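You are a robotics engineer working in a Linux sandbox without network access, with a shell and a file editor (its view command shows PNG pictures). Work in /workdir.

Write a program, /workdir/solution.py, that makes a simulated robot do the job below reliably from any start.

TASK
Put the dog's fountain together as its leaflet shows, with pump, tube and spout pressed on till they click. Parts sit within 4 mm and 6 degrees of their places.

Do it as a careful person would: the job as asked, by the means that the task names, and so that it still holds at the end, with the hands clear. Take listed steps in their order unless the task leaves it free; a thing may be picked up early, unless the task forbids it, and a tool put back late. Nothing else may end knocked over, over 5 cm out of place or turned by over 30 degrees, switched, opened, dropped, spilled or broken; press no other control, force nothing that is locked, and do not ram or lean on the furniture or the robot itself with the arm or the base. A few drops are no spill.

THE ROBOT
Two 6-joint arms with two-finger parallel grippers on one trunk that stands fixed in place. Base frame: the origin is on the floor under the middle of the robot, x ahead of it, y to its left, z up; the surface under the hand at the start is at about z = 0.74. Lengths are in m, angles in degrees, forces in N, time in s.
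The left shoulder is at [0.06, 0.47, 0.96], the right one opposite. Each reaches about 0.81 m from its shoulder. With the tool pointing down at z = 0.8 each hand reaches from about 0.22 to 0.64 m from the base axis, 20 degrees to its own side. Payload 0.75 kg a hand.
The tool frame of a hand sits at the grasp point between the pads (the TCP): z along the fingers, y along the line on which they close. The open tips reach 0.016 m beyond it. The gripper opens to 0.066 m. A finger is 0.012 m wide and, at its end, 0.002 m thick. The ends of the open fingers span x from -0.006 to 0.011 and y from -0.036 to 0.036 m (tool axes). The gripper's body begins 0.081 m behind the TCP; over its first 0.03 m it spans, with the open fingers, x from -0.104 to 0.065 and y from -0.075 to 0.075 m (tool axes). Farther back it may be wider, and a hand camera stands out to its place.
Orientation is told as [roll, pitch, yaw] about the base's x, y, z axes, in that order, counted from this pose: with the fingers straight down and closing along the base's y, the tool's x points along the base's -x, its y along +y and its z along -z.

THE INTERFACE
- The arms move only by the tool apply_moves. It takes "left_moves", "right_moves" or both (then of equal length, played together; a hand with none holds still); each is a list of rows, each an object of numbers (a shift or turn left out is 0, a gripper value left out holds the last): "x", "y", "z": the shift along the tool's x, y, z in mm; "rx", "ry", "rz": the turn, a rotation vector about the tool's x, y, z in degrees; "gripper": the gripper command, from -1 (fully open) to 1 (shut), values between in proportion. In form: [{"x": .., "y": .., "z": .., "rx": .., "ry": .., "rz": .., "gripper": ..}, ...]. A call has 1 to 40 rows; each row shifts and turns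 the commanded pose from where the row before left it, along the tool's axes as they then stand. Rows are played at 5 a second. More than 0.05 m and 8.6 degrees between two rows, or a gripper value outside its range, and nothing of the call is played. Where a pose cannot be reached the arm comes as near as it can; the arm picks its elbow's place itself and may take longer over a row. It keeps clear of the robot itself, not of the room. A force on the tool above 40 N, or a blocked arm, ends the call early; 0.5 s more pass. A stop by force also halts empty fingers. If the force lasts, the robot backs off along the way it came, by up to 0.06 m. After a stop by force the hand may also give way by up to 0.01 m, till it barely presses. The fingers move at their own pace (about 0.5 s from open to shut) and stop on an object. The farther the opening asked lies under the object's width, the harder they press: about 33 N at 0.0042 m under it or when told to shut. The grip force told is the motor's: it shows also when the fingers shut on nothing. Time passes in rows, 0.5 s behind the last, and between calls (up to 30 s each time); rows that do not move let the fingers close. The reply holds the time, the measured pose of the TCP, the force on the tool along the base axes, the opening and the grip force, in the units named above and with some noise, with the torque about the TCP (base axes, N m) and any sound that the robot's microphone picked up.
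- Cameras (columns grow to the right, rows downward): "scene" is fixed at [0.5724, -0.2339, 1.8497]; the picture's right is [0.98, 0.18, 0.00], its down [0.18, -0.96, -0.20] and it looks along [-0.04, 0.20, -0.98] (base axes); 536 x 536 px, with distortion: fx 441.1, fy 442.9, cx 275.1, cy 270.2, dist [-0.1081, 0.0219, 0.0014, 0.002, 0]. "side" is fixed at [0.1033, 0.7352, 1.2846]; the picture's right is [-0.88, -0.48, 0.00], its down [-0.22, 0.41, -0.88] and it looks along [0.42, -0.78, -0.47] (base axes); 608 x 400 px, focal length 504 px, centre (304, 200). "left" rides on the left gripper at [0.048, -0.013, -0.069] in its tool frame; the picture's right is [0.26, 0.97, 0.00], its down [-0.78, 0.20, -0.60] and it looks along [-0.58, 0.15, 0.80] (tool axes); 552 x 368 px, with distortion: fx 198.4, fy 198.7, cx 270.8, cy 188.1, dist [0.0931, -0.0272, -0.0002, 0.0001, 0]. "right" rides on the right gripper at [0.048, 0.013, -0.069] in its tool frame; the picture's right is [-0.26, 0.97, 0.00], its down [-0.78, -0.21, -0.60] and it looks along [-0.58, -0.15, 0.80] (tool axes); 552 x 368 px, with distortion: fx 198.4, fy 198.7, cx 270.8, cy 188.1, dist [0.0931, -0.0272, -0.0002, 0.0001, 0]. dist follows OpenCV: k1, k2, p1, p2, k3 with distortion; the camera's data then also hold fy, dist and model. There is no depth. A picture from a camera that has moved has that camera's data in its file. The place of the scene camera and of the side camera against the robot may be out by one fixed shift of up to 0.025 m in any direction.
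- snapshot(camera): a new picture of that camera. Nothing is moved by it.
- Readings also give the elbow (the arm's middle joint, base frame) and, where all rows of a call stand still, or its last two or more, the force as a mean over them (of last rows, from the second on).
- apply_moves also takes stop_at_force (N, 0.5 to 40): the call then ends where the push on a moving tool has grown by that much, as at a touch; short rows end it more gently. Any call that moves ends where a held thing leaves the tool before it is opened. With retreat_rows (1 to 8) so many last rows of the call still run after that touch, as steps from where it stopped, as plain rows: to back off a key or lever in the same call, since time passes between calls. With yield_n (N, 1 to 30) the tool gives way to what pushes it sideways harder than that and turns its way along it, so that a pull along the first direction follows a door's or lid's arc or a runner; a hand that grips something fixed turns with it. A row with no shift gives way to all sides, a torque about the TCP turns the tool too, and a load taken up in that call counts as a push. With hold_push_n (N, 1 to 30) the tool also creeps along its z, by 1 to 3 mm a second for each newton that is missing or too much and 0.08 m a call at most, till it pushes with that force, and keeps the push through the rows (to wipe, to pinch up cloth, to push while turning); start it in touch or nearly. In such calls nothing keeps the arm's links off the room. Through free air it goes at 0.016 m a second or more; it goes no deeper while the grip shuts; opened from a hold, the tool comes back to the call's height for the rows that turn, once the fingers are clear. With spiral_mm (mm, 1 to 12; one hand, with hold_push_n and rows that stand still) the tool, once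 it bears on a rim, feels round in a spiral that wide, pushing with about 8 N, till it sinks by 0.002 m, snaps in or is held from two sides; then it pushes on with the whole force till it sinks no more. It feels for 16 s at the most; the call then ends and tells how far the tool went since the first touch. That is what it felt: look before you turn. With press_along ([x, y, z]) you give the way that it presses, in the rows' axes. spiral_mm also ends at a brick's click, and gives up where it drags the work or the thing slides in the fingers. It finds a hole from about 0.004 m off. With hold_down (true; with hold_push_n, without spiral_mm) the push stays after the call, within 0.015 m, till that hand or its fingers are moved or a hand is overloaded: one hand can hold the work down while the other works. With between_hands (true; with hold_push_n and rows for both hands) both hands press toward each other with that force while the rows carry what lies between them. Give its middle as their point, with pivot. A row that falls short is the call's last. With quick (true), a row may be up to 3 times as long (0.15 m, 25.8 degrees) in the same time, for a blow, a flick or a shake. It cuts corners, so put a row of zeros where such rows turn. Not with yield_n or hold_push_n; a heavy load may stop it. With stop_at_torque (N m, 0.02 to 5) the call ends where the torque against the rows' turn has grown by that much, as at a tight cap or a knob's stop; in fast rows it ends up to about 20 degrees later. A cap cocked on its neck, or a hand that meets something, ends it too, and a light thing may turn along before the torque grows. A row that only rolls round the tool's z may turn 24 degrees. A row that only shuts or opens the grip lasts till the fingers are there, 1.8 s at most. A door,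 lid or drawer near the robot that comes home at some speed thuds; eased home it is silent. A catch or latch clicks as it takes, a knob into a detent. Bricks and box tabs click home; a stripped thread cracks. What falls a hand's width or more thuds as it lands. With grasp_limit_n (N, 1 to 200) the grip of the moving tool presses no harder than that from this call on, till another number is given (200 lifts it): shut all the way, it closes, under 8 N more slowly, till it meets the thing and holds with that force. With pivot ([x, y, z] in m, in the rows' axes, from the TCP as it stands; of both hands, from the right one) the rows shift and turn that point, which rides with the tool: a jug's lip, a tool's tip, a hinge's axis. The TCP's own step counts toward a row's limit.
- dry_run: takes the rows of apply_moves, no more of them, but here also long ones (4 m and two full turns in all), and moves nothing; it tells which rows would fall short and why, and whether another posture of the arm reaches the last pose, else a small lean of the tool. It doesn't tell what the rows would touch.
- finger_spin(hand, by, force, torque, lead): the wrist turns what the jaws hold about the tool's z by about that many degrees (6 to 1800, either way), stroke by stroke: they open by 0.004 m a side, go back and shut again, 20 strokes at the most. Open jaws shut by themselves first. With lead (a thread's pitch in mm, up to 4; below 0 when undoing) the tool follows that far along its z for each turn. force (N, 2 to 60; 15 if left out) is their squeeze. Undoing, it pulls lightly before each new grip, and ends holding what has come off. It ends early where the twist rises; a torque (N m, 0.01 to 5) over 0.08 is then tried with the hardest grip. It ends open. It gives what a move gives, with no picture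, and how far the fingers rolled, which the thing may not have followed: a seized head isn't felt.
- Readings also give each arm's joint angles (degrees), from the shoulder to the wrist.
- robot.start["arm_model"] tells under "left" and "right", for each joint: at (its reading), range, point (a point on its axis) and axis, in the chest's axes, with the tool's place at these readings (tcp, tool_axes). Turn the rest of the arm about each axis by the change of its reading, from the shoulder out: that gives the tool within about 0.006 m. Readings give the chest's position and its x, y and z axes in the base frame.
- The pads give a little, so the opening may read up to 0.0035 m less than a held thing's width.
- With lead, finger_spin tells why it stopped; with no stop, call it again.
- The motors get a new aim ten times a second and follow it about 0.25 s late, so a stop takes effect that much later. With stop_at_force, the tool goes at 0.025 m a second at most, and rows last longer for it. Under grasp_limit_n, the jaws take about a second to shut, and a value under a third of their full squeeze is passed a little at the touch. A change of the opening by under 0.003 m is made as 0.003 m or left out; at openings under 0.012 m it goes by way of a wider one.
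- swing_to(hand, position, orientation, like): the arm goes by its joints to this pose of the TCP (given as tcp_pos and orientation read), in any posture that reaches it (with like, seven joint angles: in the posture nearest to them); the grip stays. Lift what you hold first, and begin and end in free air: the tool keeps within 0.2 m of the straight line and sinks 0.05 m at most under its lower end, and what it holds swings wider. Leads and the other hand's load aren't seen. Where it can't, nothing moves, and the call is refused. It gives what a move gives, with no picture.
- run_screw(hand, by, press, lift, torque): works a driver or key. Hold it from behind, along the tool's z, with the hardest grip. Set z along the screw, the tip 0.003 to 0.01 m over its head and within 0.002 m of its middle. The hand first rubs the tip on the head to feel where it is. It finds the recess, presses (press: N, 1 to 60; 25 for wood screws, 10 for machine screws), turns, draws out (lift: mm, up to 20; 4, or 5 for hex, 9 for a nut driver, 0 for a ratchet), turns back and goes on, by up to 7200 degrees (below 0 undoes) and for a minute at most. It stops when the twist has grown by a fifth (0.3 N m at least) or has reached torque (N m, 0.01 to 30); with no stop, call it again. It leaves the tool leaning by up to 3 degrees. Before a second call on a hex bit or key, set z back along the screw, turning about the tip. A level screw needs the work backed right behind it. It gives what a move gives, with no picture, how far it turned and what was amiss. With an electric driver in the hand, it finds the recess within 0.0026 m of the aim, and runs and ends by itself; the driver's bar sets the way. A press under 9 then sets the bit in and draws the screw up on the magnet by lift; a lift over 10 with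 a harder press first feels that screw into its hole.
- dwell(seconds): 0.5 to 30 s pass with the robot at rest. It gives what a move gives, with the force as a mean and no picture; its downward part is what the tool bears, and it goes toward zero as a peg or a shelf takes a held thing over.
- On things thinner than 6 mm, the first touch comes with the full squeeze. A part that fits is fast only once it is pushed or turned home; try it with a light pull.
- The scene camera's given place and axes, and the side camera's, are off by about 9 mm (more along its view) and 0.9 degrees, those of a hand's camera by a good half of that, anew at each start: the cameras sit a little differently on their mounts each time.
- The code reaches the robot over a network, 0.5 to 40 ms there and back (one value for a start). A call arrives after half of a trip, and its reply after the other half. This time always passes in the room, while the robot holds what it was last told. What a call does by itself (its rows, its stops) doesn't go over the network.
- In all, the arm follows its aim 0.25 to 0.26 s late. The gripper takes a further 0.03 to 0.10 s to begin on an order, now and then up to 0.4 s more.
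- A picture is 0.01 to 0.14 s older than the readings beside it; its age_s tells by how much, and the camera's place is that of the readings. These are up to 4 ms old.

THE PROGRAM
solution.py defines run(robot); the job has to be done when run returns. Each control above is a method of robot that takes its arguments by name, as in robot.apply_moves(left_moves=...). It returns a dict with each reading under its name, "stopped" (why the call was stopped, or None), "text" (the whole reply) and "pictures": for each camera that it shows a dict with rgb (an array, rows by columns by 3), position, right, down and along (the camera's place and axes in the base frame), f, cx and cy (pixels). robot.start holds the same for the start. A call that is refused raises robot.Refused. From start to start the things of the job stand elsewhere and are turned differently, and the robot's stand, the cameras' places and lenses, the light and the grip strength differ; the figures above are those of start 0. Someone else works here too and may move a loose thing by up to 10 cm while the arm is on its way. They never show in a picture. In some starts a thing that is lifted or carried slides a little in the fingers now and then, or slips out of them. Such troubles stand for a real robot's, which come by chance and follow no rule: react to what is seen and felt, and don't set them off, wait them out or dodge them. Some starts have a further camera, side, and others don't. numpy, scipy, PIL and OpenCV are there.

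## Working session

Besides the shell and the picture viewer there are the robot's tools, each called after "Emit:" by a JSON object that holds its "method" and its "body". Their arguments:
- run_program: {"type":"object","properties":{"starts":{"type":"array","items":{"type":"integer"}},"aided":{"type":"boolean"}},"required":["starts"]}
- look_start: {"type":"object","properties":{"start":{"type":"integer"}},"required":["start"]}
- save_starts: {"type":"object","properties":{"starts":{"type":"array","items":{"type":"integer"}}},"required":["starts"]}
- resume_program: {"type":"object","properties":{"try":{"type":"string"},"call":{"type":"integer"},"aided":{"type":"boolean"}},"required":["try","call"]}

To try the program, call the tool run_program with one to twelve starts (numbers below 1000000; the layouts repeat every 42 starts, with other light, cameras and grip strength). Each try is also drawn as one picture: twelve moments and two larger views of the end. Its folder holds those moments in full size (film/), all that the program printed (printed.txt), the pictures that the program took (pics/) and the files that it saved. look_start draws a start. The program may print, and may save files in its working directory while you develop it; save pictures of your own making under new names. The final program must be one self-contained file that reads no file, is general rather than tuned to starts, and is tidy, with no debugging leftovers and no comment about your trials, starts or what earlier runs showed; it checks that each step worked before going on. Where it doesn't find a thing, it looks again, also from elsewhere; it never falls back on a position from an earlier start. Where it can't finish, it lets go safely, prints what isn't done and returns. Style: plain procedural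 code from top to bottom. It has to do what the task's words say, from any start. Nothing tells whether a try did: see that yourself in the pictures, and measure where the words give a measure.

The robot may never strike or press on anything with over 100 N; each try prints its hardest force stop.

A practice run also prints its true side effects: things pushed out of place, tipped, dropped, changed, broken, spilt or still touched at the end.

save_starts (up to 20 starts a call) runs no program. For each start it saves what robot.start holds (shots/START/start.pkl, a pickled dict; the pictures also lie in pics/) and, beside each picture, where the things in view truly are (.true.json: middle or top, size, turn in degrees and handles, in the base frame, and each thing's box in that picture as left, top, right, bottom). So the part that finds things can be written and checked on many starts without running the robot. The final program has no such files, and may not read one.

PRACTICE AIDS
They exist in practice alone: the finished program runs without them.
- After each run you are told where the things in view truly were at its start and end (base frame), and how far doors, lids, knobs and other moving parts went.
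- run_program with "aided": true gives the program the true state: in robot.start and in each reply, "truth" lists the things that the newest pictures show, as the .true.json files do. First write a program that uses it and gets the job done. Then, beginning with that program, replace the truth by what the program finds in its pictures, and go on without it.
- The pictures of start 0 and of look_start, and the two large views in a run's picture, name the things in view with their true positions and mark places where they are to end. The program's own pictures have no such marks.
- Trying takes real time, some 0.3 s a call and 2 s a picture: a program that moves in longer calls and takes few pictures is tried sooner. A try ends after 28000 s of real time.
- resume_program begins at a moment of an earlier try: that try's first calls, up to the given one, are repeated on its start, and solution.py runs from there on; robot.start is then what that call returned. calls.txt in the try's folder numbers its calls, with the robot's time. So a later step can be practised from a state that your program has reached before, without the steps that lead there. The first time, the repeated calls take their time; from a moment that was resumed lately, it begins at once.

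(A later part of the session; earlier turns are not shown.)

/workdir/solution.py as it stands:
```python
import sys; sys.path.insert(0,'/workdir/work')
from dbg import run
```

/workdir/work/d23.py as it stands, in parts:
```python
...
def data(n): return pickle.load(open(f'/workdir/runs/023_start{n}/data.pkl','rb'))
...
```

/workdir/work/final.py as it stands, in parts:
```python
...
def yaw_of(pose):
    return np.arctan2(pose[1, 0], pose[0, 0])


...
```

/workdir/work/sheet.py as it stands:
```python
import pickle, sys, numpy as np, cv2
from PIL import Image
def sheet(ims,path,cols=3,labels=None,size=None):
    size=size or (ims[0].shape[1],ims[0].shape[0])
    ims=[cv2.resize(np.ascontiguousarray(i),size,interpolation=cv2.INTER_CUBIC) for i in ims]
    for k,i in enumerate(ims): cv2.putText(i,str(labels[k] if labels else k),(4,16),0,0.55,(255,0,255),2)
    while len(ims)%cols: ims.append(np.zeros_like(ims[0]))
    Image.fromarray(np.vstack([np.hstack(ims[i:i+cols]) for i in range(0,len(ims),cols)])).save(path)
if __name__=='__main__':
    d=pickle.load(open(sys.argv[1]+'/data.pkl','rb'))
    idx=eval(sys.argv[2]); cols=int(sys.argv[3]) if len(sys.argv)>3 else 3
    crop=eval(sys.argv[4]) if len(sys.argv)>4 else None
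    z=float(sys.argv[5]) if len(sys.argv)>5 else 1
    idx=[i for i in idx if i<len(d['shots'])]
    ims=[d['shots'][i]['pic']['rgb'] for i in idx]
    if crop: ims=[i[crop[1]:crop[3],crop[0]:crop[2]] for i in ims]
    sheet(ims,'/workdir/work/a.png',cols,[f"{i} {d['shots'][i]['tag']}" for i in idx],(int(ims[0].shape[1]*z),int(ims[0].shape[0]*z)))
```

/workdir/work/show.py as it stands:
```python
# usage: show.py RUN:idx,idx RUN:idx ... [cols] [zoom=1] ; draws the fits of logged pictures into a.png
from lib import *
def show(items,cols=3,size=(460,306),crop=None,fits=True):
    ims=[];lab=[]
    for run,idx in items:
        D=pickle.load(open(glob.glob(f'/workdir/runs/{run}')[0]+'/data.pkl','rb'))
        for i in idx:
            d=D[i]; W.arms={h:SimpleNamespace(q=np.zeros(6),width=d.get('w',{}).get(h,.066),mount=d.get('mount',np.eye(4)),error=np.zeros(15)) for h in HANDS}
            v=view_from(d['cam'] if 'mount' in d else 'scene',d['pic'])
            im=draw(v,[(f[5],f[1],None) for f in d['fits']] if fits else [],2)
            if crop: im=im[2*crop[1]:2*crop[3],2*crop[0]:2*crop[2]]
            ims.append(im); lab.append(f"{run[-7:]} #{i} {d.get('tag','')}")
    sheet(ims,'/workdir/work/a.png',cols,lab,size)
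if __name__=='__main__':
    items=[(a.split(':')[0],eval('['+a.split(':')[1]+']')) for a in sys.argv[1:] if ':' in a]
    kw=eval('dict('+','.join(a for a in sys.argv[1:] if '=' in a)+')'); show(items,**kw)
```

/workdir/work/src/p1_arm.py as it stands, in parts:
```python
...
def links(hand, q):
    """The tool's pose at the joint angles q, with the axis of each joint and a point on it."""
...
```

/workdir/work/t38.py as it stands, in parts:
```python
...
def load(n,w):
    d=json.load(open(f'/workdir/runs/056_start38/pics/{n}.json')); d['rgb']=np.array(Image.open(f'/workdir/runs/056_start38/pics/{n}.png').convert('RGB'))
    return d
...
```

```bash
cd /workdir/work; export OMP_NUM_THREADS=1 OPENBLAS_NUM_THREADS=1; python3 show.py 060_start207:13,14,15,18,19,20 cols=3 "size=(552,400)" fits=False; python3 - <<'E'
from lib import *
D=pickle.load(open('/workdir/runs/060_start207/data.pkl','rb'))
for i in (12,13,14,17,18,19,22,23,24,27,28,29):
    d=D[i]; print(i,d['cam'],[(t['name'].split()[-1],np.round(np.array(t['centre'][:2])*1000),t['yaw']) for t in d['truth'] if 'basin' in t['name'] or 'plate' in t['name'] or 'tray' in t['name']], np.round(d['eye'][:3,3]*1000) if 'eye' in d else '')
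P=pickle.load(open('/workdir/runs/060_start207/plays.pkl','rb'))
for p in P:
    if 76<=p['n']<=92:
        T=links(p['h'],p['q1'])[0]; C=links(p['h'],p['cs'][-1])[0]; print(p['n'],p['by'],p['up'],np.round(T[:3,3]*1000),round(yaw_of(T)/DEG),'cmd',np.round(C[:3,3]*1000),round(yaw_of(C)/DEG),p['F'])
E
grep -h "shift_basin missed" ../runs/0[56]*/log.txt ../runs/04[79]*/log.txt | wc -l; grep -c "shift_basin missed" ../runs/0[56]*/log.txt ../runs/04[79]*/log.txt | awk -F: '{print $2}' | sort | uniq -c
```

```text
12 right [('basin', array([532., -17.]), -143.0), ('tray', array([586., 206.]), 172.0), ('plate', array([ 526., -284.]), -117.0)] [425. -23. 947.]
13 right [('basin', array([532., -17.]), -143.0), ('tray', array([586., 206.]), 172.0), ('plate', array([ 526., -284.]), -117.0)] [425. -26. 922.]
14 right [('basin', array([491., -16.]), -140.0), ('tray', array([585., 206.]), 172.0), ('plate', array([ 526., -284.]), -117.0)] [371. -43. 939.]
17 right [('basin', array([491., -16.]), -140.0), ('tray', array([585., 206.]), 172.0), ('plate', array([ 526., -284.]), -117.0)] [386. -34. 949.]
18 right [('basin', array([491., -16.]), -140.0), ('tray', array([585., 206.]), 172.0), ('plate', array([ 526., -284.]), -117.0)] [386. -34. 923.]
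19 right [('basin', array([482., -15.]), -135.0), ('tray', array([585., 206.]), 172.0), ('plate', array([ 526., -284.]), -117.0)] [368. -51. 938.]
22 right [('basin', array([482., -15.]), -135.0), ('tray', array([585., 206.]), 172.0), ('plate', array([ 526., -284.]), -117.0)] [382. -41. 950.]
23 right [('basin', array([482., -15.]), -135.0), ('tray', array([585., 206.]), 172.0), ('plate', array([ 526., -284.]), -117.0)] [381. -40. 922.]
24 right [('basin', array([480.,  -4.]), -129.0), ('tray', array([585., 206.]), 172.0), ('plate', array([ 526., -284.]), -117.0)] [373. -51. 940.]
27 left [('basin', array([480.,  -4.]), -129.0), ('tray', array([585., 206.]), 172.0), ('plate', array([ 526., -284.]), -117.0)] [448.  94. 939.]
28 left [('basin', array([480.,  -4.]), -129.0), ('tray', array([585., 206.]), 172.0), ('plate', array([ 526., -284.]), -117.0)] [448.  94. 917.]
29 left [('basin', array([445.,  13.]), -115.0), ('tray', array([585., 206.]), 172.0), ('plate', array([ 526., -284.]), -117.0)] [396. 100. 932.]
76 nudge sink [416. -88. 842.] 129 cmd [419. -85. 848.] 129 [-3.4 -2.9  1.4]
77 nudge sink [415. -89. 834.] 129 cmd [419. -85. 842.] 129 [-6.  -6.7  0.9]
78 nudge sink [415. -88. 826.] 129 cmd [420. -85. 835.] 129 [-6.8 -5.9  0.9]
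79 nudge sink [416. -89. 822.] 129 cmd [420. -85. 830.] 129 [-6.7 -7.8  1.3]
80 follow settle [416. -87. 821.] 129 cmd [419. -82. 841.] 130 [ 8.5  9.4 -2.7]
81 nudge settle [416. -88. 822.] 129 cmd [421. -83. 836.] 129 [-3.6 -4.2 -0.4]
82 nudge settle [416. -88. 821.] 129 cmd [420. -85. 828.] 129 [-3.5 -2.2  1.8]
84 follow glide [416. -88. 822.] 129 cmd [421. -79. 858.] 130 [  3.5   3.5 -12.4]
85 follow glide [419. -97. 826.] 156 cmd [412. -82. 852.] 159 [12.4  9.6 -9.3]
86 follow shift_basin [418. -95. 829.] 156 cmd [407. -68. 857.] 159 [ 0.  -5.2 -8.7]
87 follow shift_basin [410. -87. 829.] 156 cmd [400. -60. 857.] 159 [ 1.2 -5.9 -8.7]
88 follow glide [413. -90. 821.] 155 cmd [410. -84. 824.] 156 [-2.  -3.3  6. ]
90 follow glide [414. -90. 862.] 154 cmd [418. -83. 886.] 154 [ 0.9  0.2 -4.1]
95
      4 0
     12 1
     32 2
      5 3
      1 4
```

View /workdir/work/a.png

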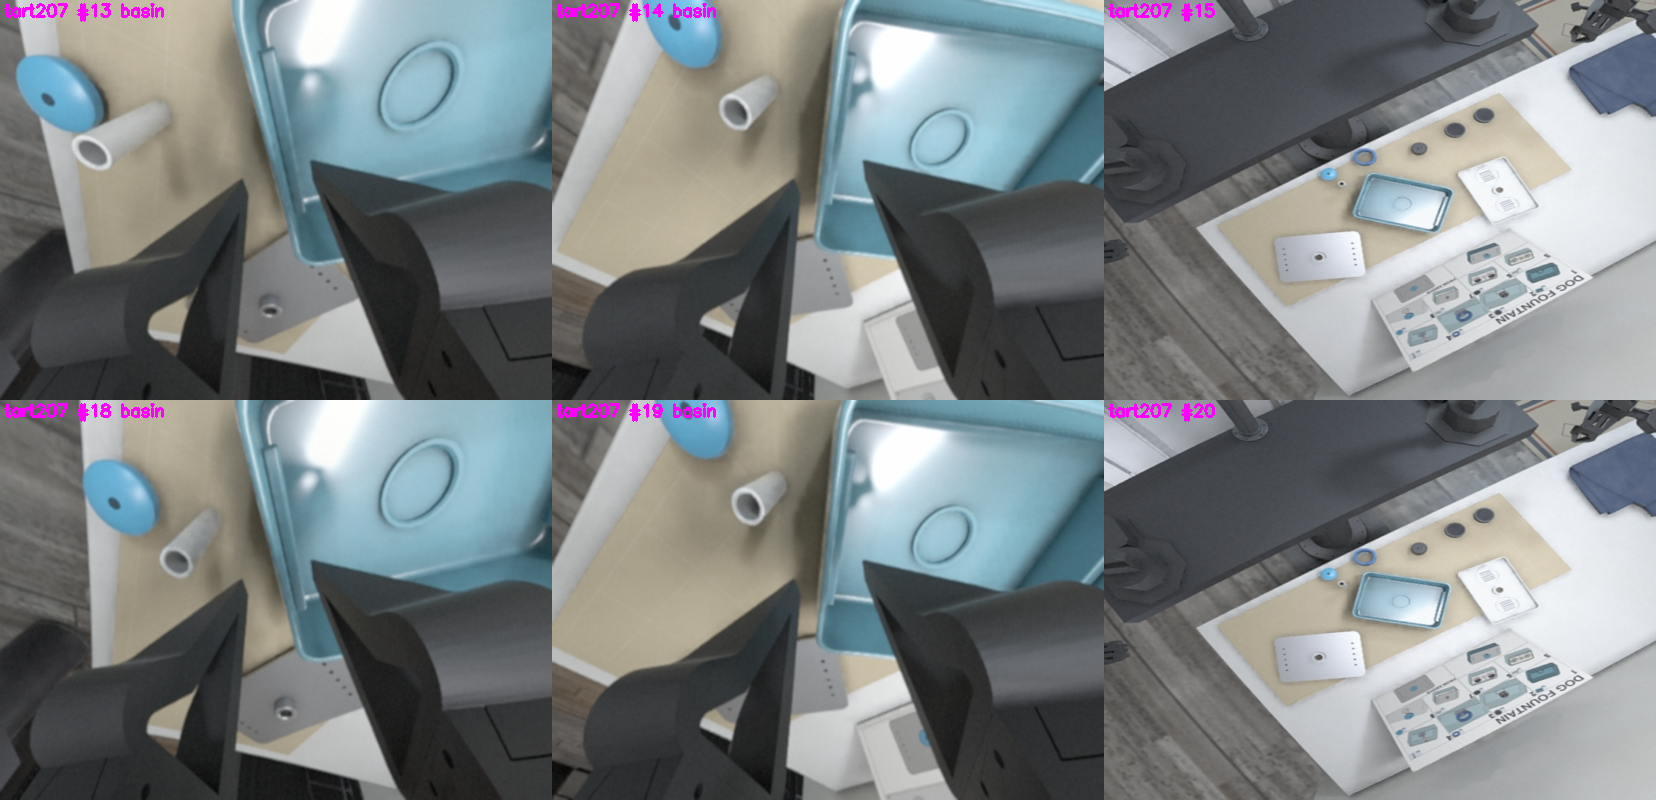

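```bash
cd /workdir; cp work/final.py solution.py; python3 -c "import ast;ast.parse(open('solution.py').read())"; wc -l solution.py
```

```text
2143 solution.py
```

Emit:
{"method": "run_program", "body": {"starts": [210,211,212,213,214,215,216,217,218,219,220,221], "aided": false}}

```text
start 210: the program ran to its end; ended at 622 s after 526 calls; force stops 0; side effects: none; picture: runs/061_start210/film.png
truly, at the start (base frame, m): fountain basin middle [0.563, -0.058, 0.787], turned -107.0 degrees; foam ring middle [0.33, -0.198, 0.761], turned 147.0 degrees; filter tray middle [0.608, 0.203, 0.762], turned 133.0 degrees; carbon filter middle [0.443, 0.308, 0.757], turned -114.0 degrees; carbon filter middle [0.383, 0.138, 0.757], turned -155.0 degrees; drinking plate middle [0.609, -0.341, 0.762], turned -114.0 degrees; water pump middle [0.388, 0.044, 0.77], turned -92.0 degrees; riser tube middle [0.381, -0.131, 0.788], turned -92.0 degrees; spout cap middle [0.435, -0.269, 0.763], turned 14.0 degrees; beige work board middle [0.484, -0.05, 0.749], turned -92.0 degrees
truly, at the end (base frame, m): fountain basin middle [0.368, 0.012, 0.787], turned -40.0 degrees; foam ring middle [0.368, 0.013, 0.772], turned -151.0 degrees; filter tray middle [0.368, 0.012, 0.808], turned 140.0 degrees; carbon filter middle [0.326, 0.047, 0.807], turned -114.0 degrees; carbon filter middle [0.411, -0.025, 0.807], turned -132.0 degrees; drinking plate middle [0.369, 0.013, 0.83], turned -40.0 degrees; water pump middle [0.368, 0.012, 0.776], turned -21.0 degrees; riser tube middle [0.368, 0.012, 0.824], turned -3.0 degrees; spout cap middle [0.368, 0.012, 0.864], turned 44.0 degrees; folded blue shorts middle [0.462, 0.645, 0.764], turned -89.0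 degrees; folded grey shorts middle [0.454, 0.642, 0.748], turned -91.0 degrees
The fountain is put together.

start 211: the program ran to its end; ended at 655 s after 549 calls; force stops 0; side effects: none; picture: runs/061_start211/film.png
truly, at the start (base frame, m): fountain basin middle [0.551, 0.023, 0.787], turned -94.0 degrees; foam ring middle [0.535, -0.191, 0.761], turned 159.0 degrees; filter tray middle [0.555, 0.233, 0.762], turned -13.0 degrees; carbon filter middle [0.394, 0.32, 0.757], turned -143.0 degrees; carbon filter middle [0.393, 0.208, 0.757], turned 16.0 degrees; drinking plate middle [0.579, -0.374, 0.762], turned -62.0 degrees; water pump middle [0.376, 0.106, 0.77], turned -132.0 degrees; riser tube middle [0.38, -0.108, 0.788], turned -91.0 degrees; spout cap middle [0.357, -0.296, 0.763], turned 141.0 degrees; beige work board middle [0.481, -0.024, 0.749], turned -91.0 degrees
truly, at the end (base frame, m): fountain basin middle [0.465, 0.0, 0.787], turned -113.0 degrees; foam ring middle [0.465, 0.0, 0.772], turned -159.0 degrees; filter tray middle [0.466, 0.001, 0.808], turned -113.0 degrees; carbon filter middle [0.488, 0.052, 0.807], turned 174.0 degrees; carbon filter middle [0.445, -0.051, 0.807], turned 134.0 degrees; drinking plate middle [0.465, 0.0, 0.83], turned 68.0 degrees; water pump middle [0.465, 0.0, 0.776], turned -105.0 degrees; riser tube middle [0.465, 0.0, 0.824], turned -99.0 degrees; spout cap middle [0.465, 0.0, 0.864], turned 179.0 degrees; folded blue shorts middle [0.462, 0.745, 0.764], turned -89.0 degrees; folded grey shorts middle [0.454, 0.742, 0.748], turned -91.0 degrees
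Trouble: the ring is not where it was.
The fountain is put together.

start 212: the program ran to its end; ended at 688 s after 572 calls; force stops 0; side effects: none; picture: runs/061_start212/film.png
truly, at the start (base frame, m): fountain basin middle [0.637, -0.204, 0.787], turned 109.0 degrees; foam ring middle [0.373, -0.387, 0.761], turned 24.0 degrees; filter tray middle [0.642, 0.172, 0.762], turned 29.0 degrees; carbon filter middle [0.545, 0.002, 0.757], turned -64.0 degrees; carbon filter middle [0.464, 0.141, 0.757], turned 141.0 degrees; drinking plate middle [0.611, -0.484, 0.762], turned 99.0 degrees; water pump middle [0.427, -0.033, 0.77], turned 149.0 degrees; riser tube middle [0.428, -0.231, 0.788], turned -95.0 degrees; spout cap middle [0.367, -0.21, 0.763], turned -107.0 degrees; beige work board middle [0.534, -0.155, 0.749], turned -95.0 degrees
truly, at the end (base frame, m): fountain basin middle [0.584, -0.226, 0.787], turned 108.0 degrees; foam ring middle [0.585, -0.226, 0.772], turned 41.0 degrees; filter tray middle [0.585, -0.226, 0.808], turned -72.0 degrees; carbon filter middle [0.567, -0.173, 0.807], turned -63.0 degrees; carbon filter middle [0.603, -0.279, 0.807], turned 141.0 degrees; drinking plate middle [0.583, -0.226, 0.83], turned 108.0 degrees; water pump middle [0.584, -0.226, 0.776], turned 116.0 degrees; riser tube middle [0.584, -0.226, 0.824], turned -86.0 degrees; spout cap middle [0.584, -0.226, 0.864], turned -129.0 degrees; folded blue shorts middle [0.512, 0.595, 0.764], turned -89.0 degrees; folded grey shorts middle [0.504, 0.592, 0.748], turned -91.0 degrees
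The fountain is put together.

start 213: the program ran to its end; ended at 566 s after 477 calls; force stops 0; side effects: none; picture: runs/061_start213/film.png
truly, at the start (base frame, m): fountain basin middle [0.471, 0.09, 0.787], turned -176.0 degrees; foam ring middle [0.358, -0.219, 0.761], turned 164.0 degrees; filter tray middle [0.586, 0.273, 0.762], turned -175.0 degrees; carbon filter middle [0.413, 0.405, 0.757], turned -120.0 degrees; carbon filter middle [0.336, 0.241, 0.757], turned -88.0 degrees; drinking plate middle [0.566, -0.172, 0.762], turned 143.0 degrees; water pump middle [0.502, 0.396, 0.77], turned -150.0 degrees; riser tube middle [0.368, -0.012, 0.788], turned -89.0 degrees; spout cap middle [0.313, -0.097, 0.763], turned 52.0 degrees; beige work board middle [0.466, 0.075, 0.749], turned -89.0 degrees; folded blue shorts middle [0.462, 0.745, 0.764], turned -89.0 degrees; folded grey shorts middle [0.454, 0.742, 0.748], turned -91.0 degrees
truly, at the end (base frame, m): fountain basin middle [0.339, 0.097, 0.787], turned -173.0 degrees; foam ring middle [0.34, 0.097, 0.772], turned -136.0 degrees; filter tray middle [0.34, 0.096, 0.808], turned -174.0 degrees; carbon filter middle [0.285, 0.089, 0.807], turned -153.0 degrees; carbon filter middle [0.395, 0.101, 0.807], turned -91.0 degrees; drinking plate middle [0.339, 0.098, 0.83], turned -174.0 degrees; water pump middle [0.339, 0.097, 0.776], turned -173.0 degrees; riser tube middle [0.339, 0.097, 0.824], turned -23.0 degrees; spout cap middle [0.339, 0.097, 0.864], turned 70.0 degrees; folded blue shorts middle [0.462, 0.745, 0.764], turned -89.0 degrees; folded grey shorts middle [0.454, 0.742, 0.748], turned -91.0 degrees
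The fountain is put together.

start 214: the program ran to its end; ended at 628 s after 517 calls; force stops 0; side effects: none; picture: runs/061_start214/film.png
truly, at the start (base frame, m): fountain basin middle [0.558, -0.011, 0.787], turned 78.0 degrees; foam ring middle [0.342, -0.011, 0.761], turned -55.0 degrees; filter tray middle [0.596, 0.277, 0.762], turned 163.0 degrees; carbon filter middle [0.443, 0.321, 0.757], turned 97.0 degrees; carbon filter middle [0.379, 0.129, 0.757], turned -6.0 degrees; drinking plate middle [0.558, -0.301, 0.762], turned -117.0 degrees; water pump middle [0.464, 0.151, 0.77], turned -68.0 degrees; riser tube middle [0.37, -0.095, 0.788], turned -93.0 degrees; spout cap middle [0.314, -0.196, 0.763], turned 55.0 degrees; beige work board middle [0.474, -0.015, 0.749], turned -93.0 degrees
truly, at the end (base frame, m): fountain basin middle [0.447, -0.03, 0.787], turned 92.0 degrees; foam ring middle [0.448, -0.031, 0.772], turned -74.0 degrees; filter tray middle [0.449, -0.03, 0.808], turned 92.0 degrees; carbon filter middle [0.447, 0.027, 0.807], turned 83.0 degrees; carbon filter middle [0.452, -0.085, 0.807], turned 77.0 degrees; drinking plate middle [0.448, -0.03, 0.83], turned -88.0 degrees; water pump middle [0.447, -0.03, 0.776], turned -44.0 degrees; riser tube middle [0.447, -0.03, 0.824], turned -64.0 degrees; spout cap middle [0.447, -0.03, 0.864], turned 57.0 degrees; folded blue shorts middle [0.462, 0.745, 0.764], turned -89.0 degrees; folded grey shorts middle [0.454, 0.742, 0.748], turned -91.0 degrees
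Trouble: the first filter is not where it was.
The fountain is put together.

start 215: the program ran to its end; ended at 492 s after 415 calls; force stops 0; side effects: none; picture: runs/061_start215/film.png
truly, at the start (base frame, m): fountain basin middle [0.533, 0.062, 0.787], turned 10.0 degrees; foam ring middle [0.365, -0.211, 0.761], turned 69.0 degrees; filter tray middle [0.549, 0.272, 0.762], turned -155.0 degrees; carbon filter middle [0.348, 0.305, 0.757], turned -112.0 degrees; carbon filter middle [0.34, 0.163, 0.757], turned -122.0 degrees; drinking plate middle [0.547, -0.248, 0.762], turned 177.0 degrees; water pump middle [0.329, 0.401, 0.77], turned -76.0 degrees; riser tube middle [0.331, -0.092, 0.788], turned -89.0 degrees; spout cap middle [0.521, -0.105, 0.763], turned 155.0 degrees; beige work board middle [0.43, -0.005, 0.749], turned -89.0 degrees
truly, at the end (base frame, m): fountain basin middle [0.346, 0.032, 0.787], turned 12.0 degrees; foam ring middle [0.346, 0.032, 0.772], turned 84.0 degrees; filter tray middle [0.347, 0.031, 0.808], turned -169.0 degrees; carbon filter middle [0.292, 0.019, 0.807], turned -119.0 degrees; carbon filter middle [0.403, 0.042, 0.807], turned -88.0 degrees; drinking plate middle [0.345, 0.031, 0.83], turned -168.0 degrees; water pump middle [0.346, 0.032, 0.776], turned -124.0 degrees; riser tube middle [0.346, 0.032, 0.824], turned -93.0 degrees; spout cap middle [0.346, 0.032, 0.864], turned 177.0 degrees; folded blue shorts middle [0.412, 0.745, 0.764], turned -89.0 degrees; folded grey shorts middle [0.404, 0.742, 0.748], turned -91.0 degrees
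The fountain is put together.

start 216: the program ran to its end; ended at 549 s after 481 calls; force stops 0; side effects: none; picture: runs/061_start216/film.png
truly, at the start (base frame, m): fountain basin middle [0.603, -0.22, 0.787], turned -171.0 degrees; foam ring middle [0.406, -0.562, 0.761], turned 131.0 degrees; filter tray middle [0.567, 0.004, 0.762], turned -153.0 degrees; carbon filter middle [0.36, 0.054, 0.757], turned -53.0 degrees; carbon filter middle [0.336, -0.057, 0.757], turned -44.0 degrees; drinking plate middle [0.571, -0.529, 0.762], turned 108.0 degrees; water pump middle [0.34, -0.176, 0.77], turned 115.0 degrees; riser tube middle [0.369, -0.364, 0.788], turned -89.0 degrees; spout cap middle [0.326, -0.306, 0.763], turned 180.0 degrees; beige work board middle [0.469, -0.278, 0.749], turned -89.0 degrees
truly, at the end (base frame, m): fountain basin middle [0.555, -0.252, 0.787], turned -179.0 degrees; foam ring middle [0.556, -0.251, 0.772], turned 144.0 degrees; filter tray middle [0.556, -0.25, 0.808], turned -179.0 degrees; carbon filter middle [0.613, -0.249, 0.807], turned -82.0 degrees; carbon filter middle [0.501, -0.251, 0.807], turned -52.0 degrees; drinking plate middle [0.556, -0.252, 0.83], turned -179.0 degrees; water pump middle [0.555, -0.252, 0.776], turned 83.0 degrees; riser tube middle [0.555, -0.252, 0.824], turned -90.0 degrees; spout cap middle [0.555, -0.252, 0.864], turned 171.0 degrees; folded blue shorts middle [0.462, 0.445, 0.764], turned -89.0 degrees; folded grey shorts middle [0.454, 0.442, 0.748], turned -91.0 degrees; beige work board middle [0.468, -0.278, 0.749], turned -89.0 degrees
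Trouble: the pump is not where it was.
The fountain is put together.

start 217: the program ran to its end; ended at 657 s after 549 calls; force stops 0; side effects: none; picture: runs/061_start217/film.png
truly, at the start (base frame, m): fountain basin middle [0.513, -0.177, 0.787], turned 84.0 degrees; foam ring middle [0.321, -0.015, 0.76], turned -96.0 degrees; filter tray middle [0.583, 0.215, 0.762], turned -94.0 degrees; carbon filter middle [0.414, 0.271, 0.757], turned -28.0 degrees; carbon filter middle [0.417, 0.034, 0.757], turned -36.0 degrees; drinking plate middle [0.525, -0.451, 0.762], turned 89.0 degrees; water pump middle [0.38, 0.112, 0.77], turned 21.0 degrees; riser tube middle [0.376, -0.22, 0.788], turned -94.0 degrees; spout cap middle [0.369, -0.115, 0.763], turned -98.0 degrees; beige work board middle [0.482, -0.142, 0.749], turned -94.0 degrees
truly, at the end (base frame, m): fountain basin middle [0.442, 0.008, 0.787], turned 115.0 degrees; foam ring middle [0.441, 0.009, 0.772], turned -75.0 degrees; filter tray middle [0.443, 0.008, 0.808], turned -64.0 degrees; carbon filter middle [0.419, 0.058, 0.807], turned -83.0 degrees; carbon filter middle [0.468, -0.042, 0.807], turned -8.0 degrees; drinking plate middle [0.443, 0.01, 0.83], turned 115.0 degrees; water pump middle [0.442, 0.008, 0.776], turned 80.0 degrees; riser tube middle [0.442, 0.008, 0.824], turned -68.0 degrees; spout cap middle [0.442, 0.008, 0.864], turned -93.0 degrees; folded blue shorts middle [0.462, 0.645, 0.764], turned -89.0 degrees; folded grey shorts middle [0.454, 0.642, 0.748], turned -91.0 degrees
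Trouble: the second filter is not where it was.
The fountain is put together.

start 218: the program ran to its end; ended at 598 s after 501 calls; force stops 0; side effects: none; picture: runs/061_start218/film.png
truly, at the start (base frame, m): fountain basin middle [0.554, -0.013, 0.787], turned -10.0 degrees; foam ring middle [0.378, 0.075, 0.761], turned 28.0 degrees; filter tray middle [0.574, 0.325, 0.762], turned 76.0 degrees; carbon filter middle [0.357, 0.346, 0.757], turned -128.0 degrees; carbon filter middle [0.435, 0.195, 0.757], turned 71.0 degrees; drinking plate middle [0.531, -0.323, 0.762], turned 89.0 degrees; water pump middle [0.43, 0.342, 0.77], turned 1.0 degrees; riser tube middle [0.377, -0.097, 0.788], turned -89.0 degrees; spout cap middle [0.39, -0.168, 0.763], turned 136.0 degrees; beige work board middle [0.476, -0.01, 0.749], turned -89.0 degrees
truly, at the end (base frame, m): fountain basin middle [0.365, 0.02, 0.787], turned 3.0 degrees; foam ring middle [0.366, 0.02, 0.772], turned 40.0 degrees; filter tray middle [0.366, 0.019, 0.808], turned 3.0 degrees; carbon filter middle [0.311, 0.016, 0.807], turned -144.0 degrees; carbon filter middle [0.423, 0.021, 0.807], turned 56.0 degrees; drinking plate middle [0.366, 0.02, 0.83], turned -177.0 degrees; water pump middle [0.365, 0.02, 0.776], turned 10.0 degrees; riser tube middle [0.365, 0.02, 0.824], turned -59.0 degrees; spout cap middle [0.365, 0.02, 0.864], turned 159.0 degrees; folded blue shorts middle [0.412, 0.745, 0.764], turned -89.0 degrees; folded grey shorts middle [0.404, 0.742, 0.748], turned -91.0 degrees
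The fountain is put together.

start 219: the program ran to its end; ended at 603 s after 490 calls; force stops 0; side effects: none; picture: runs/061_start219/film.png
truly, at the start (base frame, m): fountain basin middle [0.586, -0.07, 0.787], turned -146.0 degrees; foam ring middle [0.363, -0.106, 0.761], turned 3.0 degrees; filter tray middle [0.576, 0.202, 0.762], turned 151.0 degrees; carbon filter middle [0.367, 0.301, 0.757], turned -40.0 degrees; carbon filter middle [0.375, 0.092, 0.757], turned 176.0 degrees; drinking plate middle [0.537, -0.286, 0.762], turned -178.0 degrees; water pump middle [0.385, 0.024, 0.77], turned -70.0 degrees; riser tube middle [0.369, -0.162, 0.788], turned -89.0 degrees; spout cap middle [0.346, -0.214, 0.763], turned 76.0 degrees; beige work board middle [0.468, -0.076, 0.749], turned -89.0 degrees
truly, at the end (base frame, m): fountain basin middle [0.421, -0.021, 0.787], turned -167.0 degrees; foam ring middle [0.422, -0.02, 0.772], turned 44.0 degrees; filter tray middle [0.422, -0.021, 0.808], turned -167.0 degrees; carbon filter middle [0.368, -0.034, 0.807], turned -46.0 degrees; carbon filter middle [0.477, -0.008, 0.807], turned -149.0 degrees; drinking plate middle [0.422, -0.019, 0.83], turned -167.0 degrees; water pump middle [0.421, -0.021, 0.776], turned -76.0 degrees; riser tube middle [0.421, -0.021, 0.824], turned -82.0 degrees; spout cap middle [0.421, -0.021, 0.864], turned 89.0 degrees; folded blue shorts middle [0.462, 0.645, 0.764], turned -89.0 degrees; folded grey shorts middle [0.454, 0.642, 0.748], turned -91.0 degrees
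The fountain is put together.

start 220: the program ran to its end; ended at 594 s after 501 calls; force stops 0; side effects: none; picture: runs/061_start220/film.png
truly, at the start (base frame, m): fountain basin middle [0.524, -0.013, 0.787], turned -9.0 degrees; foam ring middle [0.336, -0.025, 0.761], turned 73.0 degrees; filter tray middle [0.511, 0.251, 0.762], turned 142.0 degrees; carbon filter middle [0.289, 0.338, 0.757], turned -35.0 degrees; carbon filter middle [0.33, 0.241, 0.757], turned -96.0 degrees; drinking plate middle [0.552, -0.308, 0.762], turned 60.0 degrees; water pump middle [0.304, 0.151, 0.77], turned 107.0 degrees; riser tube middle [0.321, -0.125, 0.788], turned -90.0 degrees; spout cap middle [0.383, -0.304, 0.763], turned -16.0 degrees; beige work board middle [0.421, -0.04, 0.749], turned -90.0 degrees
truly, at the end (base frame, m): fountain basin middle [0.372, 0.021, 0.787], turned -19.0 degrees; foam ring middle [0.372, 0.02, 0.772], turned 102.0 degrees; filter tray middle [0.373, 0.019, 0.808], turned 161.0 degrees; carbon filter middle [0.426, 0.001, 0.807], turned -55.0 degrees; carbon filter middle [0.32, 0.037, 0.807], turned -125.0 degrees; drinking plate middle [0.373, 0.021, 0.83], turned 161.0 degrees; water pump middle [0.372, 0.021, 0.776], turned 128.0 degrees; riser tube middle [0.372, 0.021, 0.824], turned -59.0 degrees; spout cap middle [0.372, 0.021, 0.864], turned 15.0 degrees; folded blue shorts middle [0.412, 0.695, 0.764], turned -89.0 degrees; folded grey shorts middle [0.404, 0.692, 0.748], turned -91.0 degrees
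The fountain is put together.

start 221: the program ran to its end; ended at 642 s after 522 calls; force stops 0; side effects: none; picture: runs/061_start221/film.png
truly, at the start (base frame, m): fountain basin middle [0.501, 0.025, 0.787], turned -14.0 degrees; foam ring middle [0.295, 0.035, 0.761], turned -114.0 degrees; filter tray middle [0.499, 0.282, 0.762], turned -173.0 degrees; carbon filter middle [0.34, 0.408, 0.757], turned -171.0 degrees; carbon filter middle [0.298, 0.286, 0.757], turned 13.0 degrees; drinking plate middle [0.518, -0.243, 0.762], turned -15.0 degrees; water pump middle [0.342, 0.143, 0.77], turned 150.0 degrees; riser tube middle [0.322, -0.048, 0.788], turned -91.0 degrees; spout cap middle [0.327, -0.211, 0.763], turned 20.0 degrees; beige work board middle [0.423, 0.036, 0.749], turned -91.0 degrees; dog fountain leaflet middle [0.761, -0.069, 0.873], turned -90.0 degrees
truly, at the end (base frame, m): fountain basin middle [0.386, 0.048, 0.787], turned -9.0 degrees; foam ring middle [0.387, 0.048, 0.772], turned -79.0 degrees; filter tray middle [0.387, 0.047, 0.808], turned 171.0 degrees; carbon filter middle [0.332, 0.055, 0.807], turned 151.0 degrees; carbon filter middle [0.442, 0.039, 0.807], turned -6.0 degrees; drinking plate middle [0.388, 0.049, 0.83], turned -9.0 degrees; water pump middle [0.386, 0.048, 0.776], turned 178.0 degrees; riser tube middle [0.386, 0.048, 0.824], turned -51.0 degrees; spout cap middle [0.386, 0.048, 0.864], turned 51.0 degrees; folded blue shorts middle [0.412, 0.745, 0.764], turned -89.0 degrees; folded grey shorts middle [0.404, 0.742, 0.748], turned -91.0 degrees
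Trouble: the right arm stopped in row 1 (right hand): the held thing left the tool; the commanded pose is now the measured one.
Trouble: the plate is not where it was.
The fountain is put together.
```

```bash
cd /workdir; ls -la; wc -l solution.py; cmp solution.py work/final.py && echo same; python3 -m py_compile solution.py && echo compiles; grep -nE "open\(|pickle|truth|hook|imwrite|\.save\(|np\.load|import " solution.py; grep -niE "start [0-9]|trial|earlier run|debug|TODO" solution.py
```

```text
total 144
drwxr-xr-x   7 agent agent   4096 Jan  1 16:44 .
drwxr-xr-x  22 root  root    4096 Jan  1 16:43 ..
drwxr-xr-x   2 agent agent   4096 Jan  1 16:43 pics
drwxr-xr-x 224 agent agent  12288 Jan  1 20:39 runs
drwxr-xr-x  93 agent agent   4096 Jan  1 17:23 shots
-rw-r--r--   1 agent agent 106505 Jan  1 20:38 solution.py
drwxr-xr-x   3 agent agent   4096 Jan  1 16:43 start0
drwxr-xr-x  15 agent agent   4096 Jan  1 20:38 work
2143 solution.py
same
compiles
9:from itertools import chain, cycle
10:from types import SimpleNamespace
12:import cv2
13:import numpy as np
14:from scipy.linalg import block_diag
```

```bash
cd /workdir; sed -n 1,140p solution.py
```

```text
"""Puts the dog's fountain together: pump, foam ring, tube, tray, two filters, plate and spout.

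The parts are found by fitting their shapes to pictures of the scene camera and the hands' cameras. The same
fits tell the errors of the arms. Each part is picked up, lined up over its seat and lowered or pressed home;
it counts as fitted once it has clicked or is seen to sit right. The basin is slid to where the arms reach it.

Lengths are in metres and angles in radians. A pose is a 4 x 4 matrix in the base frame.
"""
from itertools import chain, cycle
from types import SimpleNamespace

import cv2
import numpy as np
from scipy.linalg import block_diag

DEG = np.pi / 180
MM = 0.001
HANDS = ("left", "right")

# All that the program knows; run() fills it in.
world = SimpleNamespace()


class Trouble(Exception):
    """A step did not work out."""


# ---------------------------------------------------------------- geometry

def turn(vector):
    return cv2.Rodrigues(np.array(vector, float))[0]


def turn_vector(matrix):
    return cv2.Rodrigues(np.ascontiguousarray(matrix))[0].ravel()


def about_x(angle):
    c, s = np.cos(angle), np.sin(angle)
    return np.array([[1, 0, 0], [0, c, -s], [0, s, c]])


def about_y(angle):
    c, s = np.cos(angle), np.sin(angle)
    return np.array([[c, 0, s], [0, 1, 0], [-s, 0, c]])


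def about_z(angle):
    c, s = np.cos(angle), np.sin(angle)
    return np.array([[c, -s, 0], [s, c, 0], [0, 0, 1]])


def pose_of(position, axes=None):
    pose = np.eye(4)
    pose[:3, 3] = position
    if axes is not None:
        pose[:3, :3] = axes
    return pose


def inverse(pose):
    return pose_of(-pose[:3, :3].T @ pose[:3, 3], pose[:3, :3].T)


def apply(pose, points):
    return np.asarray(points) @ pose[:3, :3].T + pose[:3, 3]


def shifted(pose, shift):
    moved = pose.copy()
    moved[..., :3, 3] += shift
    return moved


def raised(pose, height):
    return shifted(pose, [0, 0, height])


def unit(vectors):
    return vectors / (np.linalg.norm(vectors, axis=-1, keepdims=True) + 1e-12)


def wrap(angle, period=2 * np.pi):
    return (angle + period / 2) % period - period / 2


def yaw_of(pose):
    return np.arctan2(pose[1, 0], pose[0, 0])


def tilt_of(pose):
    return np.arccos(np.clip(pose[2, 2], -1, 1))


def is_askew(pose):
    return tilt_of(pose) > 10 * DEG


def pose_from(step):
    """The pose of a small step: three shifts and a rotation vector."""
    return pose_of(step[:3], turn(step[3:]))


def step_from(pose):
    return np.r_[pose[:3, 3], turn_vector(pose[:3, :3])]


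def adjoint(pose):
    """Carries a small step from the frame that the pose describes into the frame that it is given in."""
    x, y, z = pose[:3, 3]
    matrix = np.zeros((6, 6))
    matrix[:3, :3] = matrix[3:, 3:] = pose[:3, :3]
    matrix[:3, 3:] = np.array([[0, -z, y], [z, 0, -x], [-y, x, 0]]) @ pose[:3, :3]
    return matrix


def squared(axes):
    """The rotation nearest to a matrix."""
    left, _, right = np.linalg.svd(axes)
    return left @ right


def between(first, second, share):
    swing = turn_vector(second[:3, :3] @ first[:3, :3].T)
    return pose_of(first[:3, 3] + share * (second[:3, 3] - first[:3, 3]), turn(share * swing) @ first[:3, :3])


def gap_between(first, second):
    """Distance and angle from one pose to another."""
    cosine = (np.sum(first[:3, :3] * second[:3, :3]) - 1) / 2
    return np.linalg.norm(first[:3, 3] - second[:3, 3]), np.arccos(np.clip(cosine, -1, 1))


# ---------------------------------------------------------------- the arms

SHOULDER = {"left": np.array([0.06, 0.47, 0.96]), "right": np.array([0.06, -0.47, 0.96])}
UPPER_ARM, FOREARM, HAND_LENGTH = 0.3058, 0.300, 0.1997
REACH = 0.594                                        # from shoulder to wrist, with the elbow still bent
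STIFFNESS = np.array([43, 265, 227, 10.4, 37, 10.4])  # of the joints, N m per radian
POINTING_DOWN = np.diag([-1.0, 1.0, -1.0])
```

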